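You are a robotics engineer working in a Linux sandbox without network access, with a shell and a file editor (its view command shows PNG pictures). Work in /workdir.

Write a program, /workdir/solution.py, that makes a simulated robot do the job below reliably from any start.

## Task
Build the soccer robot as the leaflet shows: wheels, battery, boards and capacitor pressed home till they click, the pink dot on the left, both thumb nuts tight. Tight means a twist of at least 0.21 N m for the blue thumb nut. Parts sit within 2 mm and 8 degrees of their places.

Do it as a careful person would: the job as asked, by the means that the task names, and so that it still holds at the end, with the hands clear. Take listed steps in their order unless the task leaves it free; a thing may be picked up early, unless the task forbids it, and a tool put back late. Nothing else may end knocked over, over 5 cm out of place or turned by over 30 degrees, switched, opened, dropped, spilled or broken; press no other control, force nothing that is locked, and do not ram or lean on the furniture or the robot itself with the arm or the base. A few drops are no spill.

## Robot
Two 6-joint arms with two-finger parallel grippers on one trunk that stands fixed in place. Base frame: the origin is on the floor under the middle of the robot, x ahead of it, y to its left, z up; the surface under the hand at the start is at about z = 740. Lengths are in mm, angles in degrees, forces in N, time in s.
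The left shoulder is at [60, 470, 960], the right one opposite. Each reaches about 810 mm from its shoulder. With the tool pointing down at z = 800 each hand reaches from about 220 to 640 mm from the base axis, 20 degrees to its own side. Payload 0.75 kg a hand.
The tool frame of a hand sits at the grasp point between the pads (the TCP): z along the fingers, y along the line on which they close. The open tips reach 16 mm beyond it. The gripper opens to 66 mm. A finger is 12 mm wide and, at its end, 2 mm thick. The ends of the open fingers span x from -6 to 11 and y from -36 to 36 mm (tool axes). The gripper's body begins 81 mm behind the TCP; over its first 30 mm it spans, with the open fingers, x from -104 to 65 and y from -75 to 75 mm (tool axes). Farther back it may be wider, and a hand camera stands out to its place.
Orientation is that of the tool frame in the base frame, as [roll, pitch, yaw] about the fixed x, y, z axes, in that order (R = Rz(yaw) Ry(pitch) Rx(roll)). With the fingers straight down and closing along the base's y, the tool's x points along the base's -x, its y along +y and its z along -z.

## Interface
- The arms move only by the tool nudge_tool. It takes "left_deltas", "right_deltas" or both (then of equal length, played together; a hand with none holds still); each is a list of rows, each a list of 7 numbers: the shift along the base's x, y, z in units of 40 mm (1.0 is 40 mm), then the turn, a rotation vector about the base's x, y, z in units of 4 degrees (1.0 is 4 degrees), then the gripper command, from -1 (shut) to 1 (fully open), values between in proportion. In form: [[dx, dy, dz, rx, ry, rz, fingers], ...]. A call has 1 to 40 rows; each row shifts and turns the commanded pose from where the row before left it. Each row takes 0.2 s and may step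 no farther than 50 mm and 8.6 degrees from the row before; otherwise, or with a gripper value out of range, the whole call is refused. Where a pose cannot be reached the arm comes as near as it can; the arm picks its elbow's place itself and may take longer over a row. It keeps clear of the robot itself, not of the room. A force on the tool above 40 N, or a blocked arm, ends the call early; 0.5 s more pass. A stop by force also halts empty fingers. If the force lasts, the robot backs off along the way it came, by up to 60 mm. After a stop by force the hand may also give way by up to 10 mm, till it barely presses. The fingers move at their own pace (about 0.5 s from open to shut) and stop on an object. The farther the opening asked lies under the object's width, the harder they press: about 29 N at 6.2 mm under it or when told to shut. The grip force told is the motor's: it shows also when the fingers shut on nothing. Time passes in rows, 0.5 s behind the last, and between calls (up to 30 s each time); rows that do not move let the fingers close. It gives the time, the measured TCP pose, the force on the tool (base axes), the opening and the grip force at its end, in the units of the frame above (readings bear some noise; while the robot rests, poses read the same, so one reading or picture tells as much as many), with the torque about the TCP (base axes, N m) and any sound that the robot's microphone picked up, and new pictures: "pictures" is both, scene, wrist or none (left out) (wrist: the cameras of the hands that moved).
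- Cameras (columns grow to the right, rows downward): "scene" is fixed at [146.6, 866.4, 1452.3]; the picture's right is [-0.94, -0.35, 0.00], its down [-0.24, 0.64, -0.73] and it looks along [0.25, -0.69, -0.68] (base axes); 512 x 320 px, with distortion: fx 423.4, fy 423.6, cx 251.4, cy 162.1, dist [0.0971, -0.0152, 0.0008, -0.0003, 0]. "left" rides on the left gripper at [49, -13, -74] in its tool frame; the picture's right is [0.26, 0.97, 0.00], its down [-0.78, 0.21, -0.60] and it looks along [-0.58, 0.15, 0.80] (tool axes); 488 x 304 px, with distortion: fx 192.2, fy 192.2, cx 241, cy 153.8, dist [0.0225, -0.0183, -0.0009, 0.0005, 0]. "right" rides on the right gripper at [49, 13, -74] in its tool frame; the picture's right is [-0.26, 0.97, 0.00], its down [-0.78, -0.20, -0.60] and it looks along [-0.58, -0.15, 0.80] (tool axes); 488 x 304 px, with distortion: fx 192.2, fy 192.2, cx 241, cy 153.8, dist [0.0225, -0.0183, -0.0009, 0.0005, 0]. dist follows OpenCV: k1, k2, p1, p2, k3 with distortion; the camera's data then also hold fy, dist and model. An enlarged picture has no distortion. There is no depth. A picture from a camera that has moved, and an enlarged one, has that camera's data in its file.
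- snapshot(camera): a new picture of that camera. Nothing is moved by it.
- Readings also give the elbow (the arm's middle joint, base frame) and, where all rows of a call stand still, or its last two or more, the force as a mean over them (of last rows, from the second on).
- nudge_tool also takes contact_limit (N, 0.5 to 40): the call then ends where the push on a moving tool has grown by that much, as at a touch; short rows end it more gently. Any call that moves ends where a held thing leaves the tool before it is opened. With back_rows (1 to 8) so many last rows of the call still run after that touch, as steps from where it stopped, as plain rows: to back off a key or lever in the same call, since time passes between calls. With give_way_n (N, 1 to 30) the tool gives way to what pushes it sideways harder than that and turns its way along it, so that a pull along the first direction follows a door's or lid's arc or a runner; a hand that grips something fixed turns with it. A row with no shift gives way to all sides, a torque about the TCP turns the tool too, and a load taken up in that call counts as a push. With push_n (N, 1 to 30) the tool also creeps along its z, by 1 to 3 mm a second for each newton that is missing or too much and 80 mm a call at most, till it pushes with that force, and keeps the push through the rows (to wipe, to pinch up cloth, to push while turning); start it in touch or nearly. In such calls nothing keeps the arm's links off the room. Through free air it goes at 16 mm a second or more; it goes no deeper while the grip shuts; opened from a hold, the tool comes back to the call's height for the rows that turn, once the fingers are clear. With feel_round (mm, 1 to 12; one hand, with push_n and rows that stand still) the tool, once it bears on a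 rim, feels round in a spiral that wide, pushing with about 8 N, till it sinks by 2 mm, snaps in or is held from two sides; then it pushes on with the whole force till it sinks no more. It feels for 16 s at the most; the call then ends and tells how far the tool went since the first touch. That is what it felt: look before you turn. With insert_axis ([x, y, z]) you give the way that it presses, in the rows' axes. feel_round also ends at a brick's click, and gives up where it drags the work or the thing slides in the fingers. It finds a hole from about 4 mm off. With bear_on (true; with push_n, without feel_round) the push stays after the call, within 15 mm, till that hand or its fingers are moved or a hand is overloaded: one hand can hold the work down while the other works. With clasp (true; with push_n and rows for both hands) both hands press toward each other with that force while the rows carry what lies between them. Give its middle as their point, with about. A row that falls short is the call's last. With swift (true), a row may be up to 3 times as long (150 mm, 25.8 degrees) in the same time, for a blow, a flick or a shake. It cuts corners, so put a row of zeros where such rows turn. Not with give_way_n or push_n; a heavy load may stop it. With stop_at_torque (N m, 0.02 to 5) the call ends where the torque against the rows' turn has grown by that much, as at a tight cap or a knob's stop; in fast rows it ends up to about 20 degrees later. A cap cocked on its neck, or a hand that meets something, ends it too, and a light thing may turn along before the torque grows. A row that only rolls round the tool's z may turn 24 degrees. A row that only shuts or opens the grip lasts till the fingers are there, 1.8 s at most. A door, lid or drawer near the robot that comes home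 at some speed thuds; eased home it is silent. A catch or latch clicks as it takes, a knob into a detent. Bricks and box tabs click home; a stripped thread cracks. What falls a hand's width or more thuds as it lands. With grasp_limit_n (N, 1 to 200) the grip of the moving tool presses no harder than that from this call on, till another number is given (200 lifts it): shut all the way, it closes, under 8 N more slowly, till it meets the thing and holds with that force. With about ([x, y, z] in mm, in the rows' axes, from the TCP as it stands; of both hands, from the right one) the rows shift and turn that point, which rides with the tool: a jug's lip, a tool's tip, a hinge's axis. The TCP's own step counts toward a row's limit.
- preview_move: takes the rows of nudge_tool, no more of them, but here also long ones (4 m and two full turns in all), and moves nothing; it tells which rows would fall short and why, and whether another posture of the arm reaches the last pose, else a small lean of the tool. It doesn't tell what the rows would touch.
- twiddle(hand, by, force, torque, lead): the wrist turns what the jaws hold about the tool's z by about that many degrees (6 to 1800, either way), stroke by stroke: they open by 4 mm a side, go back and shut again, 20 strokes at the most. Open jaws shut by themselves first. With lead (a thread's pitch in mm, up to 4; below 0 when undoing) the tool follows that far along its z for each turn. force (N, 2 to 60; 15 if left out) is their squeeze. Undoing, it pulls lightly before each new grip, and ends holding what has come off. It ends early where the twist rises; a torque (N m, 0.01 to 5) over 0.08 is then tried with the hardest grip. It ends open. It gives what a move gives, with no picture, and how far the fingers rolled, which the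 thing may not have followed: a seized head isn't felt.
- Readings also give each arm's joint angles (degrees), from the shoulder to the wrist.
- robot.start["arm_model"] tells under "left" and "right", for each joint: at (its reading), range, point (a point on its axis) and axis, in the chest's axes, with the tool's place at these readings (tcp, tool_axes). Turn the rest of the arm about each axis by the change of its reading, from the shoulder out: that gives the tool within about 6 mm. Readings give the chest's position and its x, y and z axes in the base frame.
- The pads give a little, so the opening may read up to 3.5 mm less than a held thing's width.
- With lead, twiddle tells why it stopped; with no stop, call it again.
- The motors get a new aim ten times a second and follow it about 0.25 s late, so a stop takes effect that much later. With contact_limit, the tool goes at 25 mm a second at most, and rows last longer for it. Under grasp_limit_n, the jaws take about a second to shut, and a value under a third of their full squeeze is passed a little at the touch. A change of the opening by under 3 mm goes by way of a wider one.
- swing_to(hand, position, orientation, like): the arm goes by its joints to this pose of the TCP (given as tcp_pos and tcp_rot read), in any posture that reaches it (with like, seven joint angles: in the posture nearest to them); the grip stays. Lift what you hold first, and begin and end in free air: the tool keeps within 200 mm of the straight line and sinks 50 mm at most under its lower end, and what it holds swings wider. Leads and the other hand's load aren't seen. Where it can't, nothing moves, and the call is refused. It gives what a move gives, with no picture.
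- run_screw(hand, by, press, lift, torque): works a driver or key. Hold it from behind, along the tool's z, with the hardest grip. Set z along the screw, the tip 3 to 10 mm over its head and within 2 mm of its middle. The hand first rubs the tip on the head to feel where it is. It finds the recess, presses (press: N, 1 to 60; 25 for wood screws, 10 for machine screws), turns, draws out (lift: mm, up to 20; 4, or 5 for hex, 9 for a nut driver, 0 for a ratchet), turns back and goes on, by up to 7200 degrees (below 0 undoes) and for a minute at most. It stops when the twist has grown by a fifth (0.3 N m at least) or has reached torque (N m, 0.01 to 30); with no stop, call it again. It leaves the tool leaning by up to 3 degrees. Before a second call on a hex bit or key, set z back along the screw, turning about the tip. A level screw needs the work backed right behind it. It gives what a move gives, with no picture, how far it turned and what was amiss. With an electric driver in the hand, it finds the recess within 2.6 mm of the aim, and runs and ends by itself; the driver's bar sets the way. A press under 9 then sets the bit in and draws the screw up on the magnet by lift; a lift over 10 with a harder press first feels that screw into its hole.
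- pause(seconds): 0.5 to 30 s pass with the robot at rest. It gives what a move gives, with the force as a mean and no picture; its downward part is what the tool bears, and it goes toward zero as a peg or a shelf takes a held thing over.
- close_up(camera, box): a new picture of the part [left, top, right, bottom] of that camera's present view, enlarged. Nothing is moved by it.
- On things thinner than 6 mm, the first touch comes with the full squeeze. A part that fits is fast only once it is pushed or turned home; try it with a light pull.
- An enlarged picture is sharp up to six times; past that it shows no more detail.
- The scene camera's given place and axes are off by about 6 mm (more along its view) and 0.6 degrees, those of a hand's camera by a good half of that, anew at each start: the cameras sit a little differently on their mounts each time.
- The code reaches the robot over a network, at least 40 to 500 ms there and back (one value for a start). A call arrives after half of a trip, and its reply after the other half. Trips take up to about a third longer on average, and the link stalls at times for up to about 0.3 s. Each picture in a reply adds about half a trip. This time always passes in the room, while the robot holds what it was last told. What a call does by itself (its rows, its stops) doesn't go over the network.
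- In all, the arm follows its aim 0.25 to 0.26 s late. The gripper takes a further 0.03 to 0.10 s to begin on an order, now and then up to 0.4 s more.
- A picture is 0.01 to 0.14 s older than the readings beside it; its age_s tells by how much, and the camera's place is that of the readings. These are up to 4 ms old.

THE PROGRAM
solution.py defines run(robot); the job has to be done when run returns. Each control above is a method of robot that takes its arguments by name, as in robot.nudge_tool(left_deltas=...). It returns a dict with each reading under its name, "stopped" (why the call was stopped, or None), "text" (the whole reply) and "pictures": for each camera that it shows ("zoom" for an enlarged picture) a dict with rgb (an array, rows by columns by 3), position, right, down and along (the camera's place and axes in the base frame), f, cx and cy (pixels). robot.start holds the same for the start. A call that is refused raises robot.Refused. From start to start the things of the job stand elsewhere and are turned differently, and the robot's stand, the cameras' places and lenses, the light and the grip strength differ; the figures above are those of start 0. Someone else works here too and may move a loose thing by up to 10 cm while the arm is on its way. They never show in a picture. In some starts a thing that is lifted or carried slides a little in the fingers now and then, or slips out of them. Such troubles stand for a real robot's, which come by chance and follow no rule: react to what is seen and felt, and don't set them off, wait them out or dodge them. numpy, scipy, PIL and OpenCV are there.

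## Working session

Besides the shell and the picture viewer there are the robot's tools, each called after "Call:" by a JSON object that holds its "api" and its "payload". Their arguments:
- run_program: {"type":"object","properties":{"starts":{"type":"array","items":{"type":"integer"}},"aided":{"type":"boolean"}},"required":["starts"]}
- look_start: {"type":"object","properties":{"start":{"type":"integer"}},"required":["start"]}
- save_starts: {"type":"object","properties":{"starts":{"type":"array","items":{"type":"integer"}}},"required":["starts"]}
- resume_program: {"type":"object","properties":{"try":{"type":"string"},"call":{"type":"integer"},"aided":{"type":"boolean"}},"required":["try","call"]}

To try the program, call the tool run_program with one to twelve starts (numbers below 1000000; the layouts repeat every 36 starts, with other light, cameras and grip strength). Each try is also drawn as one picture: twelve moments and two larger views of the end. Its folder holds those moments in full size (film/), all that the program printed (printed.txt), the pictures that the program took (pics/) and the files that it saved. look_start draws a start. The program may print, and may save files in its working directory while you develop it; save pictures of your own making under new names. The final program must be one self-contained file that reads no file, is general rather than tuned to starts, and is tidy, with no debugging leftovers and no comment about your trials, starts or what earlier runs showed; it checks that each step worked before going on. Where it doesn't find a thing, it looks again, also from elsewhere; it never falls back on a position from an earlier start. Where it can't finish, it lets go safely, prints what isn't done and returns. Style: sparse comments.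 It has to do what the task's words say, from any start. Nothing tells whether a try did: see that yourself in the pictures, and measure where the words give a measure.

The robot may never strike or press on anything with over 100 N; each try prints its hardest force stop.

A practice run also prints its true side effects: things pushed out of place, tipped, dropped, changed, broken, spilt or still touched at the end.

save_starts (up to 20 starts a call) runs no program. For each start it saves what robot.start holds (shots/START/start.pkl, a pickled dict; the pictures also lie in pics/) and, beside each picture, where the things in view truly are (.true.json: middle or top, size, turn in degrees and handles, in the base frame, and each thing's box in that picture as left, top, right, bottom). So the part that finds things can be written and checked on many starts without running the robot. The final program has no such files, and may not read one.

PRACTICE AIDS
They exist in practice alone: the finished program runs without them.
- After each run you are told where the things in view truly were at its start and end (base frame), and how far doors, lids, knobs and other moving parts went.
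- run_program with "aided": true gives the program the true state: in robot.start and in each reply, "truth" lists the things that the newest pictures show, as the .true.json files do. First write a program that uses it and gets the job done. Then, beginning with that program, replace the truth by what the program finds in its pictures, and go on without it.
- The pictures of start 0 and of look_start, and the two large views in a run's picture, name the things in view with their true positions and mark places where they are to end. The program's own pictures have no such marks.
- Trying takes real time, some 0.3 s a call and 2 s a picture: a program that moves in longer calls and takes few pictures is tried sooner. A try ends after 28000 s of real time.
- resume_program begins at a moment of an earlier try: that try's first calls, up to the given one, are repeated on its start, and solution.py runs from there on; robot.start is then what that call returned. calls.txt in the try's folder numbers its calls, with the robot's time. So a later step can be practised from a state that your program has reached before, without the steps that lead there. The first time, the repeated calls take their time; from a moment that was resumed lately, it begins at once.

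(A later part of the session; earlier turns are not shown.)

```bash
cd /workdir && cat dev/find.py; cat dev/show.py dev/sv.py dev/ed.py
```

```text
# ---------------------------------------------------------------- finding things in wide pictures

TINTS = ('other', 'table', 'yellow', 'orange', 'red', 'green', 'blue', 'pink', 'pale', 'dark', 'finger')


def tints(view):
    """The rough colour of each pixel, judged beside the colour of the table."""
    if not hasattr(view, 'tint'):
        uv = np.mgrid[:view.size[1], :view.size[0]][::-1].transpose(1, 2, 0)
        fingers = np.isfinite(render(view, [(fingers_shape(round(view.width, 1)), view.tool)], uv[::4, ::4].reshape(-1, 2))[0])
        fingers = cv2.dilate(cv2.resize(fingers.reshape(uv[::4, ::4].shape[:2]).astype(np.uint8), view.size), np.ones((13, 13))) > 0
        rgb = view.smooth(1.) + 4
        r, g, b = np.log(rgb).transpose(2, 0, 1)
        bluish = (b - r > 0.2) & (b - r < 0.9) & (g - r > 0.08) & (g > 3.9) & ~fingers
        table = np.median(rgb[bluish], 0) if bluish.mean() > 0.01 else COLOURS[0, :3]
        view.rgb, view.blurs = (view.rgb * (COLOURS[0, :3] / table)).clip(0, 255).astype(np.uint8), {}
        r, g, b = np.log(view.smooth(1.) + 8).transpose(2, 0, 1)
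        rules = {'table': (np.abs(b - r - 0.38) < 0.17) & (np.abs(g - r - 0.17) < 0.1) & (g > 4.1) & (g < 5.2),
                 'yellow': (g - b > 0.2) & (r - g > -0.12) & (r - g < 0.42) & (r > 4),
                 'orange': (r - g >= 0.42) & (g - b > 0.2), 'red': (r - g > 0.4) & (np.abs(g - b) <= 0.2) & (r - b > 0.35),
                 'green': (g - r > 0.25) & (g - b > 0.05), 'blue': (b - r > 0.62) & (b - g > 0.3),
                 'pink': (r - g > 0.35) & (b - g > 0.25), 'pale': (r > 5.05) & (np.abs(b - r) < 0.2) & (np.abs(g - r) < 0.15),
                 'dark': np.maximum(r, b) < 4.1, 'finger': fingers}
        view.tint = np.zeros(r.shape, np.uint8)
        for name in ('dark', *(n for n in rules if n != 'dark')):
            view.tint[rules[name]] = TINTS.index(name)
    return view.tint


# For each kind: how many there are, the height of its usual stand, and its telltale patches (tint, a tint beside it,
# least and most area in mm2, the patch's middle).
MARKS = {'deck': (1, 14, [('yellow', 'green', 30, 300, (5, -42.5, 8)), ('green', 'green', 3000, 30000, (8, 0, 0))]),
         'bar': (1, 10, [('pink', 'dark', 200, 900, (0, 34, 8)), ('dark', 'dark', 3500, 10000, (0, 0, 4))]),
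         'wheel': (4, 0, [('yellow', 'yellow', 700, 3500, (0, 0, 8))]), 'battery': (1, 0, [('orange', 'orange', 400, 5000, (0, 0, 15))]),
         'nut': (2, 0, [('blue', 'blue', 200, 1100, (0, 0, 11))]), 'solenoid': (1, 0, [('red', 'red', 30, 1500, (-31, 0, 14))]),
         'motor': (4, 0, [('yellow', 'yellow', 20, 650, (0, 0, 17))]), 'red': (1, 3, [('red', 'red', 25, 2400, (0, 0, 36))]),
         'blue': (1, 3, [('blue', 'blue', 15, 1700, (0, 0, 36))]),
         'spacer': (2, 0, [('pale', 'pale', 70, 400, (0, 0, 40)), ('pale', 'pale', 150, 1000, (0, 0, 20))]),
         'capacitor': (1, 2, [('dark', 'dark', 25, 1600, (0, 0, 32)), ('pale', 'dark', 60, 400, (0, 0, 45))])}
# Where the upper face bears screws or lettering that the other faces lack, and the tint round them.
BADGES = {'wheel': (np.c_[polygon(6.5, 36), np.full(36, 14)], 'yellow'),
          'battery': (np.mgrid[-9:10:3, -24:25:3, 26:27].reshape(3, -1).T, 'orange')}
AXIAL = ('motor', 'spacer', 'nut', 'capacitor')


def landing(view, uv, height):
    rays, eye = view.rays(uv), view.T[:3, 3]
    return eye + rays * ((height - eye[2]) / np.minimum(rays[..., 2], -1e-3))[..., None]


def lookup(view, image, P, outside):
    uv = view.project(P)
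    x, y = np.clip(uv, 0, view.size - 1).round().astype(int).T
    return np.where(view.inside(uv, 0), image[y, x], outside)


def tinted(view, P, *names):
    """Which points show one of these tints; those outside the picture count as behind a finger."""
    return np.isin(lookup(view, tints(view), P, TINTS.index('finger')), [TINTS.index(n) for n in names])


def in_reach(P):
    return (P[..., 0] > 170) & (np.hypot(P[..., 0] - 60, np.abs(P[..., 1]) - 470) < 800) & (np.abs(P[..., 1]) < 680)


def covered(view, things):
    """The pixels that these things hide, and a narrow rim."""
    mask = np.zeros(view.size[::-1], np.uint8)
    for t in things:
        uv = view.project(apply(t.T, t.kind.points))
        mask[tuple(uv[view.inside(uv, 0)].round().astype(int).T[::-1])] = 1
    return cv2.dilate(mask, cv2.getStructuringElement(cv2.MORPH_ELLIPSE, (11, 11))) > 0


def patches(view, hidden, tint, beside, least, most):
    near = cv2.dilate((tints(view) == TINTS.index(beside)).astype(np.uint8), np.ones((21, 21)))
    mask = cv2.morphologyEx(near * ((tints(view) == TINTS.index(tint)) & ~hidden), cv2.MORPH_CLOSE, np.ones((3, 3)))
    _, _, stats, uv = cv2.connectedComponentsWithStats(mask)
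    rays, P = view.rays(uv[1:]), landing(view, uv[1:], TABLE + 20)
    area = stats[1:, 4] * (((P - view.T[:3, 3]) @ view.T[:3, 2]) / view.f) ** 2 * (rays @ view.T[:3, 2]) / np.sqrt(np.maximum(-rays[:, 2], .1))
    return uv[1:][(area > least) & (area < most) & (rays[:, 2] < -0.5) & in_reach(P)]


def neighbours(view, things, p):
    """The fingers, and the things that stand near the line of sight to p."""
    way = unit(p - view.T[:3, 3])
    return [(fingers_shape(round(view.width, 1)), view.tool)] + [
        (t.kind.shape, t.T) for t in things if np.linalg.norm(np.cross(t.centre - p, way)) < t.kind.shape.radius + 70]


def showing(views, p, first=None):
    """The pictures in which the point is not behind a finger, the nearest first."""
    ring = p + np.c_[polygon(14, 6), np.zeros(6)]
    clear = [v for v in views if v is first or tinted(v, ring, 'finger').sum() < 2 and unit(p - v.T[:3, 3])[2] < -0.45]
    return sorted(clear, key=lambda v: np.linalg.norm(p - v.T[:3, 3]) / v.f * (v is not first))


def badge(view, kind, T):
    """How much the marks on the upper face speak for this pose."""
    if kind.name not in BADGES or T[2, 2] < 0.8:
        return 0
    points, tint = BADGES[kind.name]
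    red, _, blue = view.at(view.project(apply(T, points)), 0.5).T
    return 25 * np.clip(((blue > 0.55 * red).mean() - 0.1) / 0.08, -1, 1) * (not tinted(view, apply(T, points), 'finger').any())


def looks(kind, T):
    """The shape to look for; the turn of a standing capacitor's plug is told later."""
    return CAN if kind.name == 'capacitor' and T[2, 2] > 0.9 else kind.shape


def confirm(views, things, kind, T, slack):
    """Follow a guess through the pictures that show it. Gives the pose, the share of edges found and their weight."""
    shape, cov, places, tally, bonus = looks(kind, T), spread(slack), [], [], 0
    for view in views:
        others = neighbours(view, things, apply(T, shape.mid))
        found, share, tight = fit([view], shape, T, others, cov, 4.5 + shape.radius / 25 * (not tally))
        total = Edges(view, shape, found, others).weight.sum()
        if total > 10:
            tally.append((share, total))
            if share > 0.45:
                T, cov = found, tight + spread((2, 2, 1.5, .5, .5, 1))
                places.append(apply(T, shape.mid))
                bonus += badge(view, kind, T)
        if len(tally) == 1 and share < 0.4:
            break
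    if not places:
        return T, 0., 0.
    share, total = np.array(tally).T
    surety = (share @ total + 0.3 * 15) / (total.sum() + 15) - 0.12 * (len(tally) < 2)
    return pose(np.mean(places, 0) - places[-1]) @ T, surety, (share - 0.45) @ total + bonus


def explain(views, things, kind, view, uv, anchor, supports):
    """The pose of a part of this kind that best explains a patch, as confirm gives it."""
    guesses, shape = [], kind.shape
    for rest in kind.rests:
        axial = abs(rest[2, 2]) > 0.9 and kind.name in AXIAL
        for yaw in (0, 7.5, 15) if kind.name == 'wheel' else range(0, 1 if axial else 360, 10 if shape.radius > 60 else 15):
            T = spin(Z, yaw) @ rest
            for height in supports:
                p = landing(view, uv, height + apply(T, anchor)[2])
                U = pose(p - apply(T, anchor)) @ T
                pixel = np.linalg.norm(p - view.T[:3, 3]) / view.f
                e = Edges(view, looks(kind, U), U, neighbours(view, (), p), max(3., shape.radius / pixel / 14), 100)
                shift, score = e.shift(U, (10 + shape.radius / 6) / pixel)
                guesses.append((score, pose(landing(view, uv + shift, p[2]) - p) @ U))
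    best, tried = (None, 0., -np.inf), []
    for _, T in sorted(guesses, key=lambda g: -g[0]):
        if len(tried) < 5 and all(np.linalg.norm(misfit(kind, T, U)[3:]) > 25 or abs(T[2, 3] - U[2, 3]) > 14 or T[2, 2] * U[2, 2] < -0.5 for U in tried):
            tried.append(T)
            tilt = 6 if kind.name == 'deck' else 3
            found = confirm(showing(views, apply(T, shape.mid), view)[:4], things, kind, T, (5, 5, 6, tilt, tilt, 8))
            best = max(best, found, key=lambda f: f[2])
    return best


def settled(kind, T):
    """The pose put flat on the table if it nearly is, and how far it may be off."""
    for rest in kind.rests:
        level = nudged(T, np.r_[0, 0, 0, np.degrees(np.cross(T[:3, :3] @ rest[2, :3], Z))], apply(T, kind.shape.mid))
        if kind.name in AXIAL and abs(rest[2, 2]) < 0.5:
            level = nudged(T, np.r_[0, 0, 0, np.degrees(np.cross(T[:3, 2], unit(T[:3, 2] * (1, 1, 0))))], apply(T, kind.shape.mid))
        elif level[2, :3] @ rest[2, :3] < 0.99:
            continue
        sink = TABLE + apply(rest, kind.shape.mid)[2] - apply(T, kind.shape.mid)[2]
        if np.linalg.norm(rotvec(level @ inv(T))) < 4 and sink > -2.5 and kind.name not in SOCKETS:
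            return pose(Z * sink) @ level, (4, 4, 1.5, .5, .5, 5)
    return T, (4, 4, 3, 3, 3, 5)


def detect(views, things, name, wanted, anywhere=False):
    """Up to so many parts of a kind that the known things (the chassis first) do not account for."""
    kind, found, seeds = KINDS[name], [], []
    _, stand, marks = MARKS[name]
    for view in views:
        hidden = covered(view, [t for t in things if not (anywhere and t.fitted)])
        for k, (*patch, anchor) in enumerate(marks):
            for uv in patches(view, hidden, *patch):
                p = landing(view, uv, TABLE + 20)
                seeds.append((np.linalg.norm(p - view.T[:3, 3]) + 1000 * k, view, uv, anchor, p))
    for _, view, uv, anchor, p in sorted(seeds, key=lambda s: s[0])[:60]:
        sure = [T for T, share, _ in found if share > 0.68]
        if len(sure) >= wanted:
            break
        if any(np.linalg.norm(view.project(apply(T, kind.shape.mid)) - uv) < kind.shape.radius for T in sure):
            continue
        supports = [TABLE + stand, *[TABLE] * (anywhere and stand > 8)]
        if anywhere and np.linalg.norm((landing(view, uv, things[0].T[2, 3] + 30) - things[0].centre)[:2]) < 110:
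            supports += [things[0].T[2, 3] + h for h in (2, 20, 36, 56, 76)]
        T, share, weight = explain(views, things, kind, view, uv, anchor, supports)
        trace('seed', name, p, share, weight)
        if share > 0.52 and all(np.linalg.norm(apply(T, kind.shape.mid) - t.centre) > 12 for t in things[1:]):
            rivals = [f for f in found if np.linalg.norm(apply(f[0], kind.shape.mid) - apply(T, kind.shape.mid)) < 17]
            found = [f for f in found if not any(f is r for r in rivals)] + [max([*rivals, (T, share, weight)], key=lambda f: f[2])]
    return [Thing(kind, *settled(kind, T), share) for T, share, _ in sorted(found, key=lambda f: -f[1])[:wanted]]


def keyed(views, things, T):
    """The capacitor's pose with its turn told by its plug and by the lettering over its key."""
    shape, turns = KINDS['capacitor'].shape, np.arange(0, 360, 3)
    label = np.mgrid[-10.9:-10:1, -5.5:5.6:0.25, 29.5:32.6:0.5].reshape(3, -1).T
    score = np.zeros(len(turns))
    for view in views:
        others = neighbours(view, things, apply(T, shape.mid))
        U, share, _ = fit([view], CAN, T, others, (4, 4, 3, 1, 1, 1), 4, 6)
        U = nudged(U, np.r_[0, 0, 0, -U[:3, 2] * (rotvec(U @ inv(T)) @ U[:3, 2])], U[:3, 3])
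        grey = view.smooth(0.7).mean(2)
        size = int(2 * view.f / np.linalg.norm(U[:3, 3] - view.T[:3, 3])) | 1
        ink = cv2.morphologyEx(grey, cv2.MORPH_TOPHAT, np.ones((size, size))) > 22
        for k, a in enumerate(turns if share > 0.4 else ()):
            W = U @ spin(Z, a)
            e = Edges(view, shape, W, others)
            if len(e.P):
                *_, offset, quality = e.search(W, 3., 1.)
                score[k] += (e.weight * (((quality > 0.2) & (np.abs(offset) < 1.6)) - 0.45))[e.P[:, 2] < 11.9].sum()
            facing = np.clip(3 * (unit(view.T[:3, 3] - apply(W, label[0])) @ -W[:3, 0] - 0.2), 0, 1)
            score[k] += facing * 60 * (lookup(view, ink, apply(W, label), False).mean() - 0.12)
    score = score + (np.roll(score, 1) + np.roll(score, -1)) / 2
    k = score.argmax()
    a, b, c = np.roll(score, 1 - k)[:3]
    trace('note', 'keyed', turns[k], b, score[np.abs((turns - turns[k] + 180) % 360 - 180) > 25].max())
    return T @ spin(Z, turns[k] + 1.5 * (a - c) / min(a - 2 * b + c, -1e-6))


def spot_chassis(views):
    """The picture that shows the chassis best and its pose there, for arms whose errors are not known yet."""
    kind, seeds, best = KINDS['chassis'], [], (None, None, 0.5)
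    grid = np.mgrid[200:800:6, -500:500:6, TABLE + PLATE:TABLE + PLATE + 1].transpose(1, 2, 3, 0)[:, :, 0]
    r = 6 * np.hypot(*np.mgrid[-24:25, -24:25])
    for view in views:
        plate, table = (tinted(view, grid.reshape(-1, 3), *names).reshape(grid.shape[:2]) * 1. for names in (('other', 'pale', 'dark'), ('table',)))
        disc, ring = (cv2.filter2D(a, -1, k / k.sum(), borderType=cv2.BORDER_CONSTANT) for a, k in ((plate, r < 80), (table, (r > 105) & (r < 140))))
        score = disc ** 4 * ring
        seeds.append((score.max(), view, grid.reshape(-1, 3)[score.argmax()]))
    for _, view, p in sorted(seeds, key=lambda s: -s[0]):
        T, share, _ = explain([view], (), kind, view, view.project(p), (5, 0, 0), [TABLE + PLATE - 4])
        best = max(best, (view, T, share), key=lambda b: b[2])
        if share > 0.6:
            break
    return best[:2]


def carve(views, things):
    """Points on whatever stands on the table besides these things, and places where the table is bare."""
    grid = np.mgrid[170:900:6, -700:700:6, TABLE:TABLE + 1].transpose(1, 2, 3, 0)[:, :, 0]
    P = grid.reshape(-1, 3)
    bare = np.any([tinted(v, P, 'table') for v in views], 0).reshape(grid.shape[:2]).astype(np.uint8)
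    _, labels, stats, _ = cv2.connectedComponentsWithStats(cv2.erode(bare, np.ones((3, 3))))
    top = cv2.fillConvexPoly(0 * bare, cv2.convexHull(cv2.findNonZero((labels == 1 + stats[1:, 4].argmax()).astype(np.uint8))), 1)
    standing = (cv2.erode(top, np.ones((3, 3))) > 0).ravel() & in_reach(P) & ~np.all([tinted(v, P, 'finger') for v in views], 0)
    clear = [cv2.erode(((tints(v) == TINTS.index('table')) | covered(v, things)).astype(np.uint8), np.ones((3, 3))) for v in views]
    layers = []
    for z in range(3, 220, 6):
        standing[standing] = ~np.any([lookup(v, mask, P[standing] + z * Z, 0) for v, mask in zip(views, clear)], 0)
        standing = cv2.morphologyEx(standing.reshape(bare.shape).astype(np.uint8), cv2.MORPH_OPEN, np.ones((2, 1))).ravel() & standing > 0
        layers.append(standing.reshape(bare.shape).astype(np.uint8))
    shells = [P[(layer > cv2.erode(above, np.ones((3, 3)))).ravel()] + (3 + 6 * k) * Z for k, (layer, above) in enumerate(zip(layers, layers[1:] + [0 * bare]))]
    return np.vstack(shells), grid[::2, ::2][cv2.erode(bare & top, np.ones((9, 9)))[::2, ::2] > 0][:, :2]
# show.py RUN n n RUN2 n ... : overlays of fit records -> v/m.png
exec(open('/workdir/dev/tools.py').read())
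def shp(n): return KINDS[n].shape if isinstance(n, str) else fingers_shape(round(n[1], 1))
def rec(run, n):
    d = pickle.load(open(glob.glob(f'/workdir/runs/{run}*/f{int(n):03d}.pkl')[0] if '_' not in run else f'/workdir/runs/{run}/f{int(n):03d}.pkl', 'rb'))
    v = View(dict(rgb=cv2.imdecode(d['rgb'], 1), f=d['f'], cx=d['c'][0], cy=d['c'][1], right=X, down=Y, along=Z, position=0 * X), d['T'])
    v.tool, v.on_table = d['tool'], d['on_table']
    return v, [(shp(n), T) for n, T in d['things']], [(shp(n), T) for n, T in d['others']], d
if __name__ == '__main__':
    ims = []; k = 1; raw = False; run = sys.argv[1]
    for n in sys.argv[2:]:
        if n == 'x2': k = 2; continue
        if n == 'raw': raw = not raw; continue
        if '_' in n: run = n; continue
        v, things, others, d = rec(run, n)
        ims.append(overlay(v, [] if raw else things, k, others, '#%s %s %.2f' % (n, d['tag'], d['share'])))
    sheet(ims, min(len(ims), 3 if k == 1 else 2))
exec(open('/workdir/dev/tools.py').read())
import os
def load(n, calibrated=True, run=None):
    run = run or os.environ.get('RUN') or sorted(glob.glob(f'/workdir/runs/*_start{n}/views.pkl'))[-1].split('/')[3][:3]
    d = pickle.load(open(f'/workdir/runs/{run}_start{n}/views.pkl', 'rb')); s = pickle.load(open(f'/workdir/runs/{run}_start{n}/s{d["n"]:04d}.pkl', 'rb'))
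    A = {}
    for side in SIDES:
        a = A[side] = Arm.__new__(Arm); vars(a).update(s['arms'][side]); a.held = None
        if not calibrated: a.errors = 0 * a.errors; a.mount = a.nominal
    views = []
    for r in d['views']:
        im = cv2.imdecode(r['rgb'], 1)
        if run == '030': im = joined(joined(im[:304, :488], im[:304, 488:], 1), joined(im[304:, :488], im[304:, 488:], 1), 0).clip(0, 255).astype(np.uint8)
        v = View(dict(rgb=im, f=r['f'], cx=r['c'][0], cy=r['c'][1], right=X, down=Y, along=Z, position=0 * X))
        v.arm, v.q, v.width = A[r['side']], r['q'], r['width']; views.append(v.arm.place(v))
    return views, s['things'][0][1]['T']
def closeups(n, run='031'):
    d = pickle.load(open(f'/workdir/runs/{run}_start{n}/close.pkl', 'rb')); V, C = load(n, run=run); A = {v.arm.side: v.arm for v in V}; views = []
    s = pickle.load(open(f'/workdir/runs/{run}_start{n}/s{d["n"]:04d}.pkl', 'rb'))
    for r in d['views']:
        v = View(dict(rgb=cv2.imdecode(r['rgb'], 1), f=r['f'], cx=r['c'][0], cy=r['c'][1], right=X, down=Y, along=Z, position=0 * X))
        v.arm, v.q, v.width = A[r['side']], r['q'], r['width']; views.append(v.arm.place(v))
    return views, [Thing(KINDS[k], t['T']) for k, t in s['things']]
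def world_of(run, call=None):
    f = sorted(glob.glob(f'/workdir/runs/{run}/s0*.pkl'))[0] if call is None else f'/workdir/runs/{run}/s{call:04d}.pkl'
    d = pickle.load(open(f, 'rb')); w = World()
    for name, v in d['things']:
        t = Thing(KINDS[name], None); vars(t).update(v); w.things.append(t)
        if name == 'chassis': w.chassis = t
    vars(w).update(d['world']); return w
def sub(path, a, b):
    path = '/workdir/dev/' + path
    s = open(path).read(); assert s.count(a) == 1, (path, a, s.count(a)); open(path, 'w').write(s.replace(a, b))
def between(path, a, b, new):
    path = '/workdir/dev/' + path
    s = open(path).read(); i = s.index(a); j = s.index(b, i + len(a)) if b else len(s); open(path, 'w').write(s[:i] + new + s[j:])
```

```bash
cd /workdir && ls runs | tail -20; for i in 0 1 2; do echo == $i; ./sm 035_start$i 14; done
```

```text
030_start2
030_start3
030_start4
030_start5
030_start6
030_start7
030_start8
030_start9
031_start2
031_start4
032_start0
032_start1
033_start1
034_start1
035_start0
035_start1
035_start2
035_start3
035_start4
035_start5
== 0
[ok survey 122]
   226 HEMMED
226:solL(0.0) 274:solL(0.3) [ok solenoid 150]
307:motL(6.3) 322:motL(2.9) [ok motor 183]
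367:motL-hand(7.1) 394:motL-hand(7.5) 443:motR(3.1) [ok motor 245]
519:motL(8.1) 541:motL(4.0) 
   620 TROUBLE the motor does not sit in its place
620:motL(1.7) 646:motL(0.3) [ok motor 312]
678:motL-park(11.6) 719:motL(2.0) 740:motL(1.8) [ok motor 365]
783:wheL(3.9) 
   793 TROUBLE the wheel is not where it was
793:wheL(3.9) 809:wheL(1.0) [ok wheel 403]
853:wheL(4.0) 875:wheL(1.8) [ok wheel 437]
915:wheL-hand(9.8) 939:wheL-hand(9.1) 976:wheR(3.9) [ok wheel 474]
== 1
[ok survey 123]
   179 HEMMED
179:solL-park(4.8) 248:solL(0.0) 258:solL(0.7) [ok solenoid 169]
288:motL(7.2) 301:motL(3.6) 
   357 TROUBLE the motor does not sit in its place
357:motL(1.8) 372:motL(1.1) [ok motor 231]
399:motL(9.4) 422:motL(3.1) [ok motor 259]
449:motR(10.4) 486:motR(3.5) [ok motor 292]
525:motL-park(13.3) 
   540 TROUBLE the motor slipped out
   557 refound motor 2 (array([336.9, 365.5, 774. ]), np.float64(0.77), array([ 0., -0., 1.]))
557:motL-park(13.3) 591:motL(3.8) 609:motL(3.2) [ok motor 370]
643:wheL(4.2) 659:wheL(2.6) [ok wheel 395]
681:wheL(5.6) 694:wheL(1.6) [ok wheel 422]
== 2
[ok survey 121]
   169 HEMMED
169:solL(2.5) 205:solL(1.5) [ok solenoid 148]
232:motR(6.3) 256:motR(2.8) [ok motor 177]
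296:motR(6.7) 322:motR(2.5) [ok motor 223]
377:motL-hand(6.6) 397:motL-hand(6.6) 431:motR(0.5) [ok motor 265]
469:motL-hand(8.1) 489:motL-hand(7.4) 522:motR(0.5) [ok motor 308]
562:wheR(4.2) 588:wheR(1.7) [ok wheel 339]
616:wheL(4.3) 637:wheL(3.3) 
   666 TROUBLE the wheel slipped out
672:wheL(4.3) 686:wheL(2.7) 
   723 TROUBLE the wheel slipped out
729:wheL(4.3) 744:wheL(2.7) 
   759 TROUBLE the left arm was stopped: stopped in row 14 (left hand): the force on the tool passed its limit at
```

```bash
cd /workdir && W=170 ./tl 035_start0 809 855; echo; W=170 ./tl 035_start0 875 915; echo;  W=170 ./tl 035_start2 637 670
```

```text
809 #124 find 0.76 [0.2 0.1 0.8] [-0.6 -1.6 0.3] sd 0.16 T317,100,793 E316,101,792
809 WAY wheel left 1.0 True None [-0.2 -0.6 -0.8 1.9 5.2 18.6]
822 #125 sight 0.65 [0.8 0.4 1.4] [-0.3 -0.2 -0.8] sd 0.85 
822 #126 find 0.83 [0.2 -0.3 0 ] [-0.4 -0.2 0.5] sd 0.33 T382,140,786 E380,140,786
825 near 11.0 [0.3 0.2 0.3] [-0.2 0.1 0.1] [-4.8 4.4 4.3]
825 #127 sight 0.68 [0.4 0.4 1.7] [-0.4 -0.3 -1.1] sd 0.68 
825 #128 find 0.84 [-0.1 -0.1 -0.1] [-0.2 -0.1 0.2] sd 0.33 T387,134,787 E385,133,788
827 near 8.0 [-0.2 -0.1 1. ] [-0.3 -1. -0.4] [-14.1 11.2 17.3]
829 near 5.6 [-1.2 -0.8 1.1] [-0.6 -2.2 -1. ] [-19.5 15.9 19.5]
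830 #129 sight 0.71 [0.3 0.6 1.9] [-0.5 -0.4 -1. ] sd 0.75 
830 #130 find 0.84 [0 0 0.] [0 0 -0.] sd 0.33 T385,141,787 E382,141,787
833 near 11.0 [-0.4 -0.3 -0.6] [-0.4 0.5 -0.1] [-1.5 1. -5.8]
833 #131 sight 0.70 [0.1 -0.1 1.6] [-0.5 -0.3 -1.2] sd 0.66 
833 #132 find 0.83 [0 0 -0.] [0 0 0.] sd 0.34 T388,135,789 E386,134,790
836 near 6.3 [0.4 0.3 -0.2] [-0.8 0.8 0 ] [-1.9 0.9 -4.3]
837 near 2.3 [-0.5 -0.4 0.1] [-1.2 0.4 -0.7] [-0.9 1.1 -5.5]
838 down 10.6 [0.4 0.3 0.5 -1.8 0.4 -0.6] [-2.9 1.7 -5.9] 
840 down 7.7 [-0.1 -0.1 -0.3 -0.4 0.3 0 ] [-6.9 2.1 4.9] 
841 down 4.7 [0.2 0.1 -0.7 -0.2 0.3 0 ] [-5.6 3.9 3.7] 
842 down 1.8 [0.7 0.5 -0.3 -0.2 0.3 0.1] [-5.6 2.9 4. ] 
844 ~ heard: snap
844 down 0.4 [0.3 0.2 0 -0.1 0.1 -0.1] [-6.9 6.1 7.2] heard: snap
845 down 0.3 [0.2 0.2 0.1 -0.1 0.1 0 ] [-6.8 8.2 6.9] heard: snap
846 down 0.3 [0.3 0.2 0.1 -0.1 0.1 0.1] [-8.9 7.4 8.4] heard: snap
853 #133 sight 0.70 [-0.1 -1. 0.7] [-0.1 -0.1 -1.3] sd 0.52 
853 #134 find 0.84 [-0.2 -0.4 0.3] [-2.3 4.1 -1.3] sd 0.4 T400,118,788 E397,117,788
853 after [-0.2 -0.4 0.3 0.2 0.2 -1.3] [0.3 0.5 0.4 0.4 0.3 0.4]
853 SAVED wheel call 403
853 WAY wheel left 4.0 True None [-0.6 0 -0.8 5.2 0 19.8]

875 #137 find 0.75 [0.5 0.3 1.1] [-1.5 -1.8 0 ] sd 0.18 T306,207,792 E304,207,792
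875 WAY wheel left 1.8 True None [-0.5 -0.4 -0.8 4. 3.3 18. ]
886 #138 sight 0.76 [-0.6 -0.4 1. ] [0.1 -0.5 -1.5] sd 0.26 
886 #139 find 0.79 [-0.2 0.1 0.2] [0 0.1 -0.2] sd 0.22 T536,126,784 E534,127,785
888 near 11.1 [-0.3 0.3 1.8] [0.2 0.2 -0.3] [4.4 -0.5 -4.8]
888 #140 sight 0.72 [-0.6 -0.5 0.9] [0.1 -0.6 -1.5] sd 0.23 
888 #141 find 0.80 [0 0 0.] [0 0.1 -0.3] sd 0.23 T532,118,787 E531,119,788
891 near 5.6 [-0.3 0.3 2.5] [0.1 0.2 0.1] [13.8 -4.1 -7.2]
892 near 2.0 [0 0 1.5] [-0.2 0 -0.1] [13. -4.4 -7.8]
894 #142 sight 0.72 [-0.6 -0.3 0.7] [0 -0.5 -1.5] sd 0.24 
894 #143 find 0.81 [-0.1 0 0 ] [0 0 0.] sd 0.23 T537,123,786 E536,124,787
897 near 13.0 [-0.9 0.9 -0.2] [0.6 -0.3 0.5] [-1. 0.1 2.2]
897 #144 sight 0.72 [-0.5 -0.6 0.6] [0 -0.5 -1.5] sd 0.22 
897 #145 find 0.81 [0 0.1 0 ] [0 0 -0.] sd 0.23 T534,118,788 E532,120,789
900 near 5.3 [0.4 -0.4 -0.2] [0.1 0 0.2] [13.9 -4.4 -7.8]
901 near 1.3 [0.1 -0.1 -0.5] [0.1 0 0.1] [12.6 -3.8 -8.2]
902 down 9.4 [-0.5 0.5 -0.3 0.1 0 0 ] [12.9 -3.4 -7.2] 
904 down 6.0 [-0.3 0.3 -0.3 0.1 0 0.1] [13.5 -5. -7.5] 
905 down 2.7 [-0.6 0.6 -0.3 0.1 0 0.1] [13.5 -4.1 -7.4] 
906 down 1.3 [-0.2 0.2 -0.2 0.1 0.1 -0.1] [12.4 -4.1 -6.5] 
908 down 1.4 [-0.6 0.6 -0.2 0 0.4 -0.3] [12.5 -3.5 -7.8] 
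909 ~ heard: snap
909 down 0.7 [0.2 -0.2 -0.8 -0.1 0.2 -0.2] [3.9 -1.1 -5.6] heard: snap
915 #146 sight 0.73 [-0.4 -0.7 1.1] [-0.2 -0.4 -1.3] sd 0.27 
915 #147 find 0.86 [0.1 -0.4 0.5] [-0.8 0.5 0.2] sd 0.36 T517,104,789 E516,104,789
915 after [0.1 -0.3 0.5 -0.7 0.7 0.2] [0.3 0.4 0.4 0.4 0.4 0.4]
915 SAVED wheel call 437
915 WAY wheel left 9.8 None right [-0.2 0 -1. 5. 0 19.9]

637 #106 find 0.88 [0.8 0.7 1.3] [-0.7 -0.7 0.4] sd 0.46 T599,257,793 E596,253,793
637 WAY wheel left 3.3 True None [0.5 0.4 -0.8 -8.3 -6.3 14.8]
646 #107 sight 0.82 [-0.5 -0.5 -0.2] [0.1 -0.2 -0.3] sd 0.73 
646 #108 find 0.85 [-0.1 -0.1 0 ] [0 -0.1 0.1] sd 0.53 T380,41,787 E375,37,787
648 near 11.8 [-0.1 -0.1 0.8] [-0.1 0.3 -0.3] [-6.3 4.8 3.9]
648 #109 sight 0.85 [-0.4 -0.8 -0.3] [0.1 -0.2 -0.5] sd 0.56 
648 #110 find 0.85 [0 0 0.1] [0 -0.1 0.1] sd 0.53 T385,34,786 E380,30,786
650 near 5.2 [-0.4 -0.3 0.7] [-0.2 0.5 -0.2] [-6.5 6.9 3.5]
651 near 1.0 [0.2 0.2 0.3] [-0.1 0.4 -0.2] [-7.6 6.2 4.6]
652 down 9.7 [0.3 0.2 1.2 -0.4 0.3 0.4] [-10.3 11.1 6.8] 
653 down 9.0 [1.2 0.8 2.8 -0.5 -0.2 0.4] [-11.6 14.5 7.7] 
654 down 8.4 [1.4 0.9 3.7 -0.6 -0.1 0.7] [-13.1 13.7 7.2] 
654 #111 sight 0.80 [0.4 -1.6 -0.2] [0.2 -0.1 -0.6] sd 0.45 
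654 #112 find 0.74 [-0.3 -0.2 -0.4] [-1.9 -0.8 2.3] sd 0.9 T391,23,783 E386,18,783
654 left 9.4 [1.7 1.2 4.1 1.2 0.8 -1.7] [-13.1 13.7 7.2] 
666 ~ the left tool went since the first touch: [7.7, -7.4, 7.8] | stopped in row 2 (left hand): the held thing left the tool; the commanded pose is now the measured one
666 TROUBLE the wheel slipped out
```

View /workdir/start0/pics/000_scene.png

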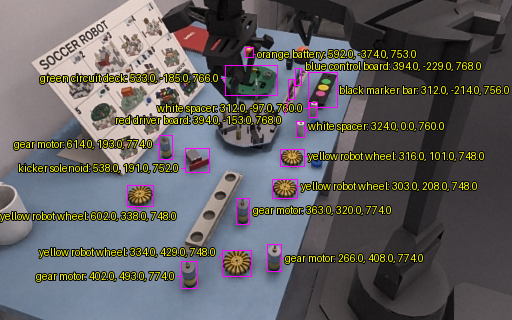

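```bash
cd /workdir && for i in 0 1 2 3 4 5; do echo "== $i: $(ls -l --time-style=+%H:%M runs/035_start$i/s0*.pkl | awk '{printf "%s %s | ", $6, substr($7,18)}') end $(ls -l --time-style=+%H:%M runs/035_start$i/log.txt | awk '{print $6}') robot $(tail -30 runs/035_start$i/log.txt | grep -o '^[0-9]*' | tail -1) calls $(wc -l < runs/035_start$i/calls.txt)"; done; ls -l --time-style=+%H:%M runs/035_start*/f001.pkl; du -sh runs; df -h /workdir | tail -1; nproc
```

```text
== 0: 02:25 0122.pkl | 02:26 0150.pkl | 02:27 0183.pkl | 02:30 0245.pkl | 02:33 0312.pkl | 02:35 0365.pkl | 02:37 0403.pkl | 02:38 0437.pkl | 02:40 0474.pkl |  end 02:59 robot 1708 calls 728
== 1: 02:24 0123.pkl | 02:26 0169.pkl | 02:28 0231.pkl | 02:29 0259.pkl | 02:31 0292.pkl | 02:33 0370.pkl | 02:34 0395.pkl | 02:35 0422.pkl |  end 02:51 robot  calls 711
== 2: 02:24 0121.pkl | 02:25 0148.pkl | 02:26 0177.pkl | 02:28 0223.pkl | 02:30 0265.pkl | 02:32 0308.pkl | 02:33 0339.pkl | 02:48 0651.pkl | 02:51 0702.pkl |  end 03:00 robot 1377 calls 840
== 3: 02:25 0122.pkl | 02:26 0149.pkl | 02:27 0176.pkl | 02:28 0210.pkl | 02:30 0260.pkl | 02:33 0318.pkl |  end 02:40 robot 774 calls 393
== 4: 02:27 0172.pkl | 02:28 0200.pkl | 02:30 0263.pkl | 02:31 0297.pkl | 02:32 0328.pkl | 02:34 0381.pkl |  end 02:43 robot 929 calls 580
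== 5: 02:27 0173.pkl | 02:30 0252.pkl | 02:31 0280.pkl | 02:33 0318.pkl | 02:34 0346.pkl |  end 04:27 robot 5120 calls 1267
-rw-r--r-- 1 agent agent 61820 02:21 runs/035_start0/f001.pkl
-rw-r--r-- 1 agent agent 56142 02:20 runs/035_start1/f001.pkl
-rw-r--r-- 1 agent agent 41895 02:21 runs/035_start2/f001.pkl
-rw-r--r-- 1 agent agent 51351 02:20 runs/035_start3/f001.pkl
-rw-r--r-- 1 agent agent 53329 02:20 runs/035_start4/f001.pkl
-rw-r--r-- 1 agent agent 55545 02:20 runs/035_start5/f001.pkl
1.2G	runs
/dev/vda        252G  2.7G   79G   4% /
2
```

```bash
cd /workdir && W=150 ./tl 035_start0 541 622 | head -60
```

```text
541 #77 find 0.86 [0.7 0.4 0.1] [-0.5 0 0 ] sd 1.0 T366,320,816 E363,318,817
541 WAY motor left 4.0 True None [-0.4 -0.7 -0.6 2.2 4.6 27.6]
555 #78 sight 0.86 [-0.2 -0.2 0.5] [0 -0.1 -0.3] sd 0.21 
555 #79 find 0.85 [0 0 0.1] [0 0 0.] sd 0.57 T415,92,827 E413,93,825
557 near 10.0 [-0.3 -0.6 0 ] [-0.3 -0.1 -0.2] [-0.2 -0.6 2.6]
557 #80 sight 0.85 [0 -0.4 0.4] [0 -0.2 -0.3] sd 0.18 
557 #81 find 0.83 [0 0 0.1] [0 0 0.] sd 0.57 T415,93,818 E413,93,816
560 near 4.6 [-0.2 -0.9 0 ] [-0.1 -0.2 -0.3] [-1.3 1. 2.6]
561 near 1.0 [-0.6 0.4 0 ] [-0.1 0 -0.2] [-7.2 4.5 3. ]
562 down 15.8 [-0.8 0.5 0 0 0.3 0.1] [1.3 -0.7 1.8] 
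564 down 12.7 [-0.8 0.2 0 0 0.4 0.1] [-0.5 0.5 3.2] 
565 down 12.2 [-0.6 0 0 -0.1 0.3 0.1] [-7. 6.6 6.8] 
572 #82 sight 0.79 [-0.1 -0.5 0.3] [-0.1 -0.1 -0.4] sd 0.19 
572 #83 find 0.86 [-1.1 1. 3. ] [-6.9 -4.9 -1.9] sd 5.06 T413,93,792 E411,94,791
572 after [-1.1 0.9 3. -6.9 -4.9 -1.9] [0.3 0.7 1.2 3.7 5.1 1.2]
585 #84 sight 0.77 [-0.4 -0.4 0.3] [0.2 -0.2 -0.5] sd 0.18 
585 #85 find 0.89 [0.2 0.4 1.6] [-0.9 -2.6 0.1] sd 9.33 T413,93,792 E411,95,792
585 after [-0.9 1.4 4.6 -8.7 -6.1 -2. ] [0.5 0.7 0.6 6.2 9.3 2.2]
598 #86 sight 0.67 [0.8 -0.6 -0.1] [0.1 -0.4 -0.6] sd 0.27 
598 #87 find 0.75 [0.2 0.2 0.2] [-1.3 0.2 0.8] sd 9.14 T413,93,792 E413,95,792
598 after [-0.7 1.5 4.8 -9.5 -6.7 -1. ] [0.4 0.3 0.3 5.9 9.1 2. ]
620 #88 sight 0.75 [-0.5 -0.8 -0.5] [0.3 0.1 -0.5] sd 0.18 
620 #89 find 0.79 [0 0.1 0.1] [-0.4 0 0.4] sd 8.33 T413,93,792 E411,95,792
620 after [-0.7 1.6 4.9 -9.7 -6.9 -0.6] [0.3 0.3 0.3 5.5 8.3 2. ]
620 TROUBLE the motor does not sit in its place
620 WAY motor left 1.7 True None [-1. 0 0 8.6 0 22.5]
```

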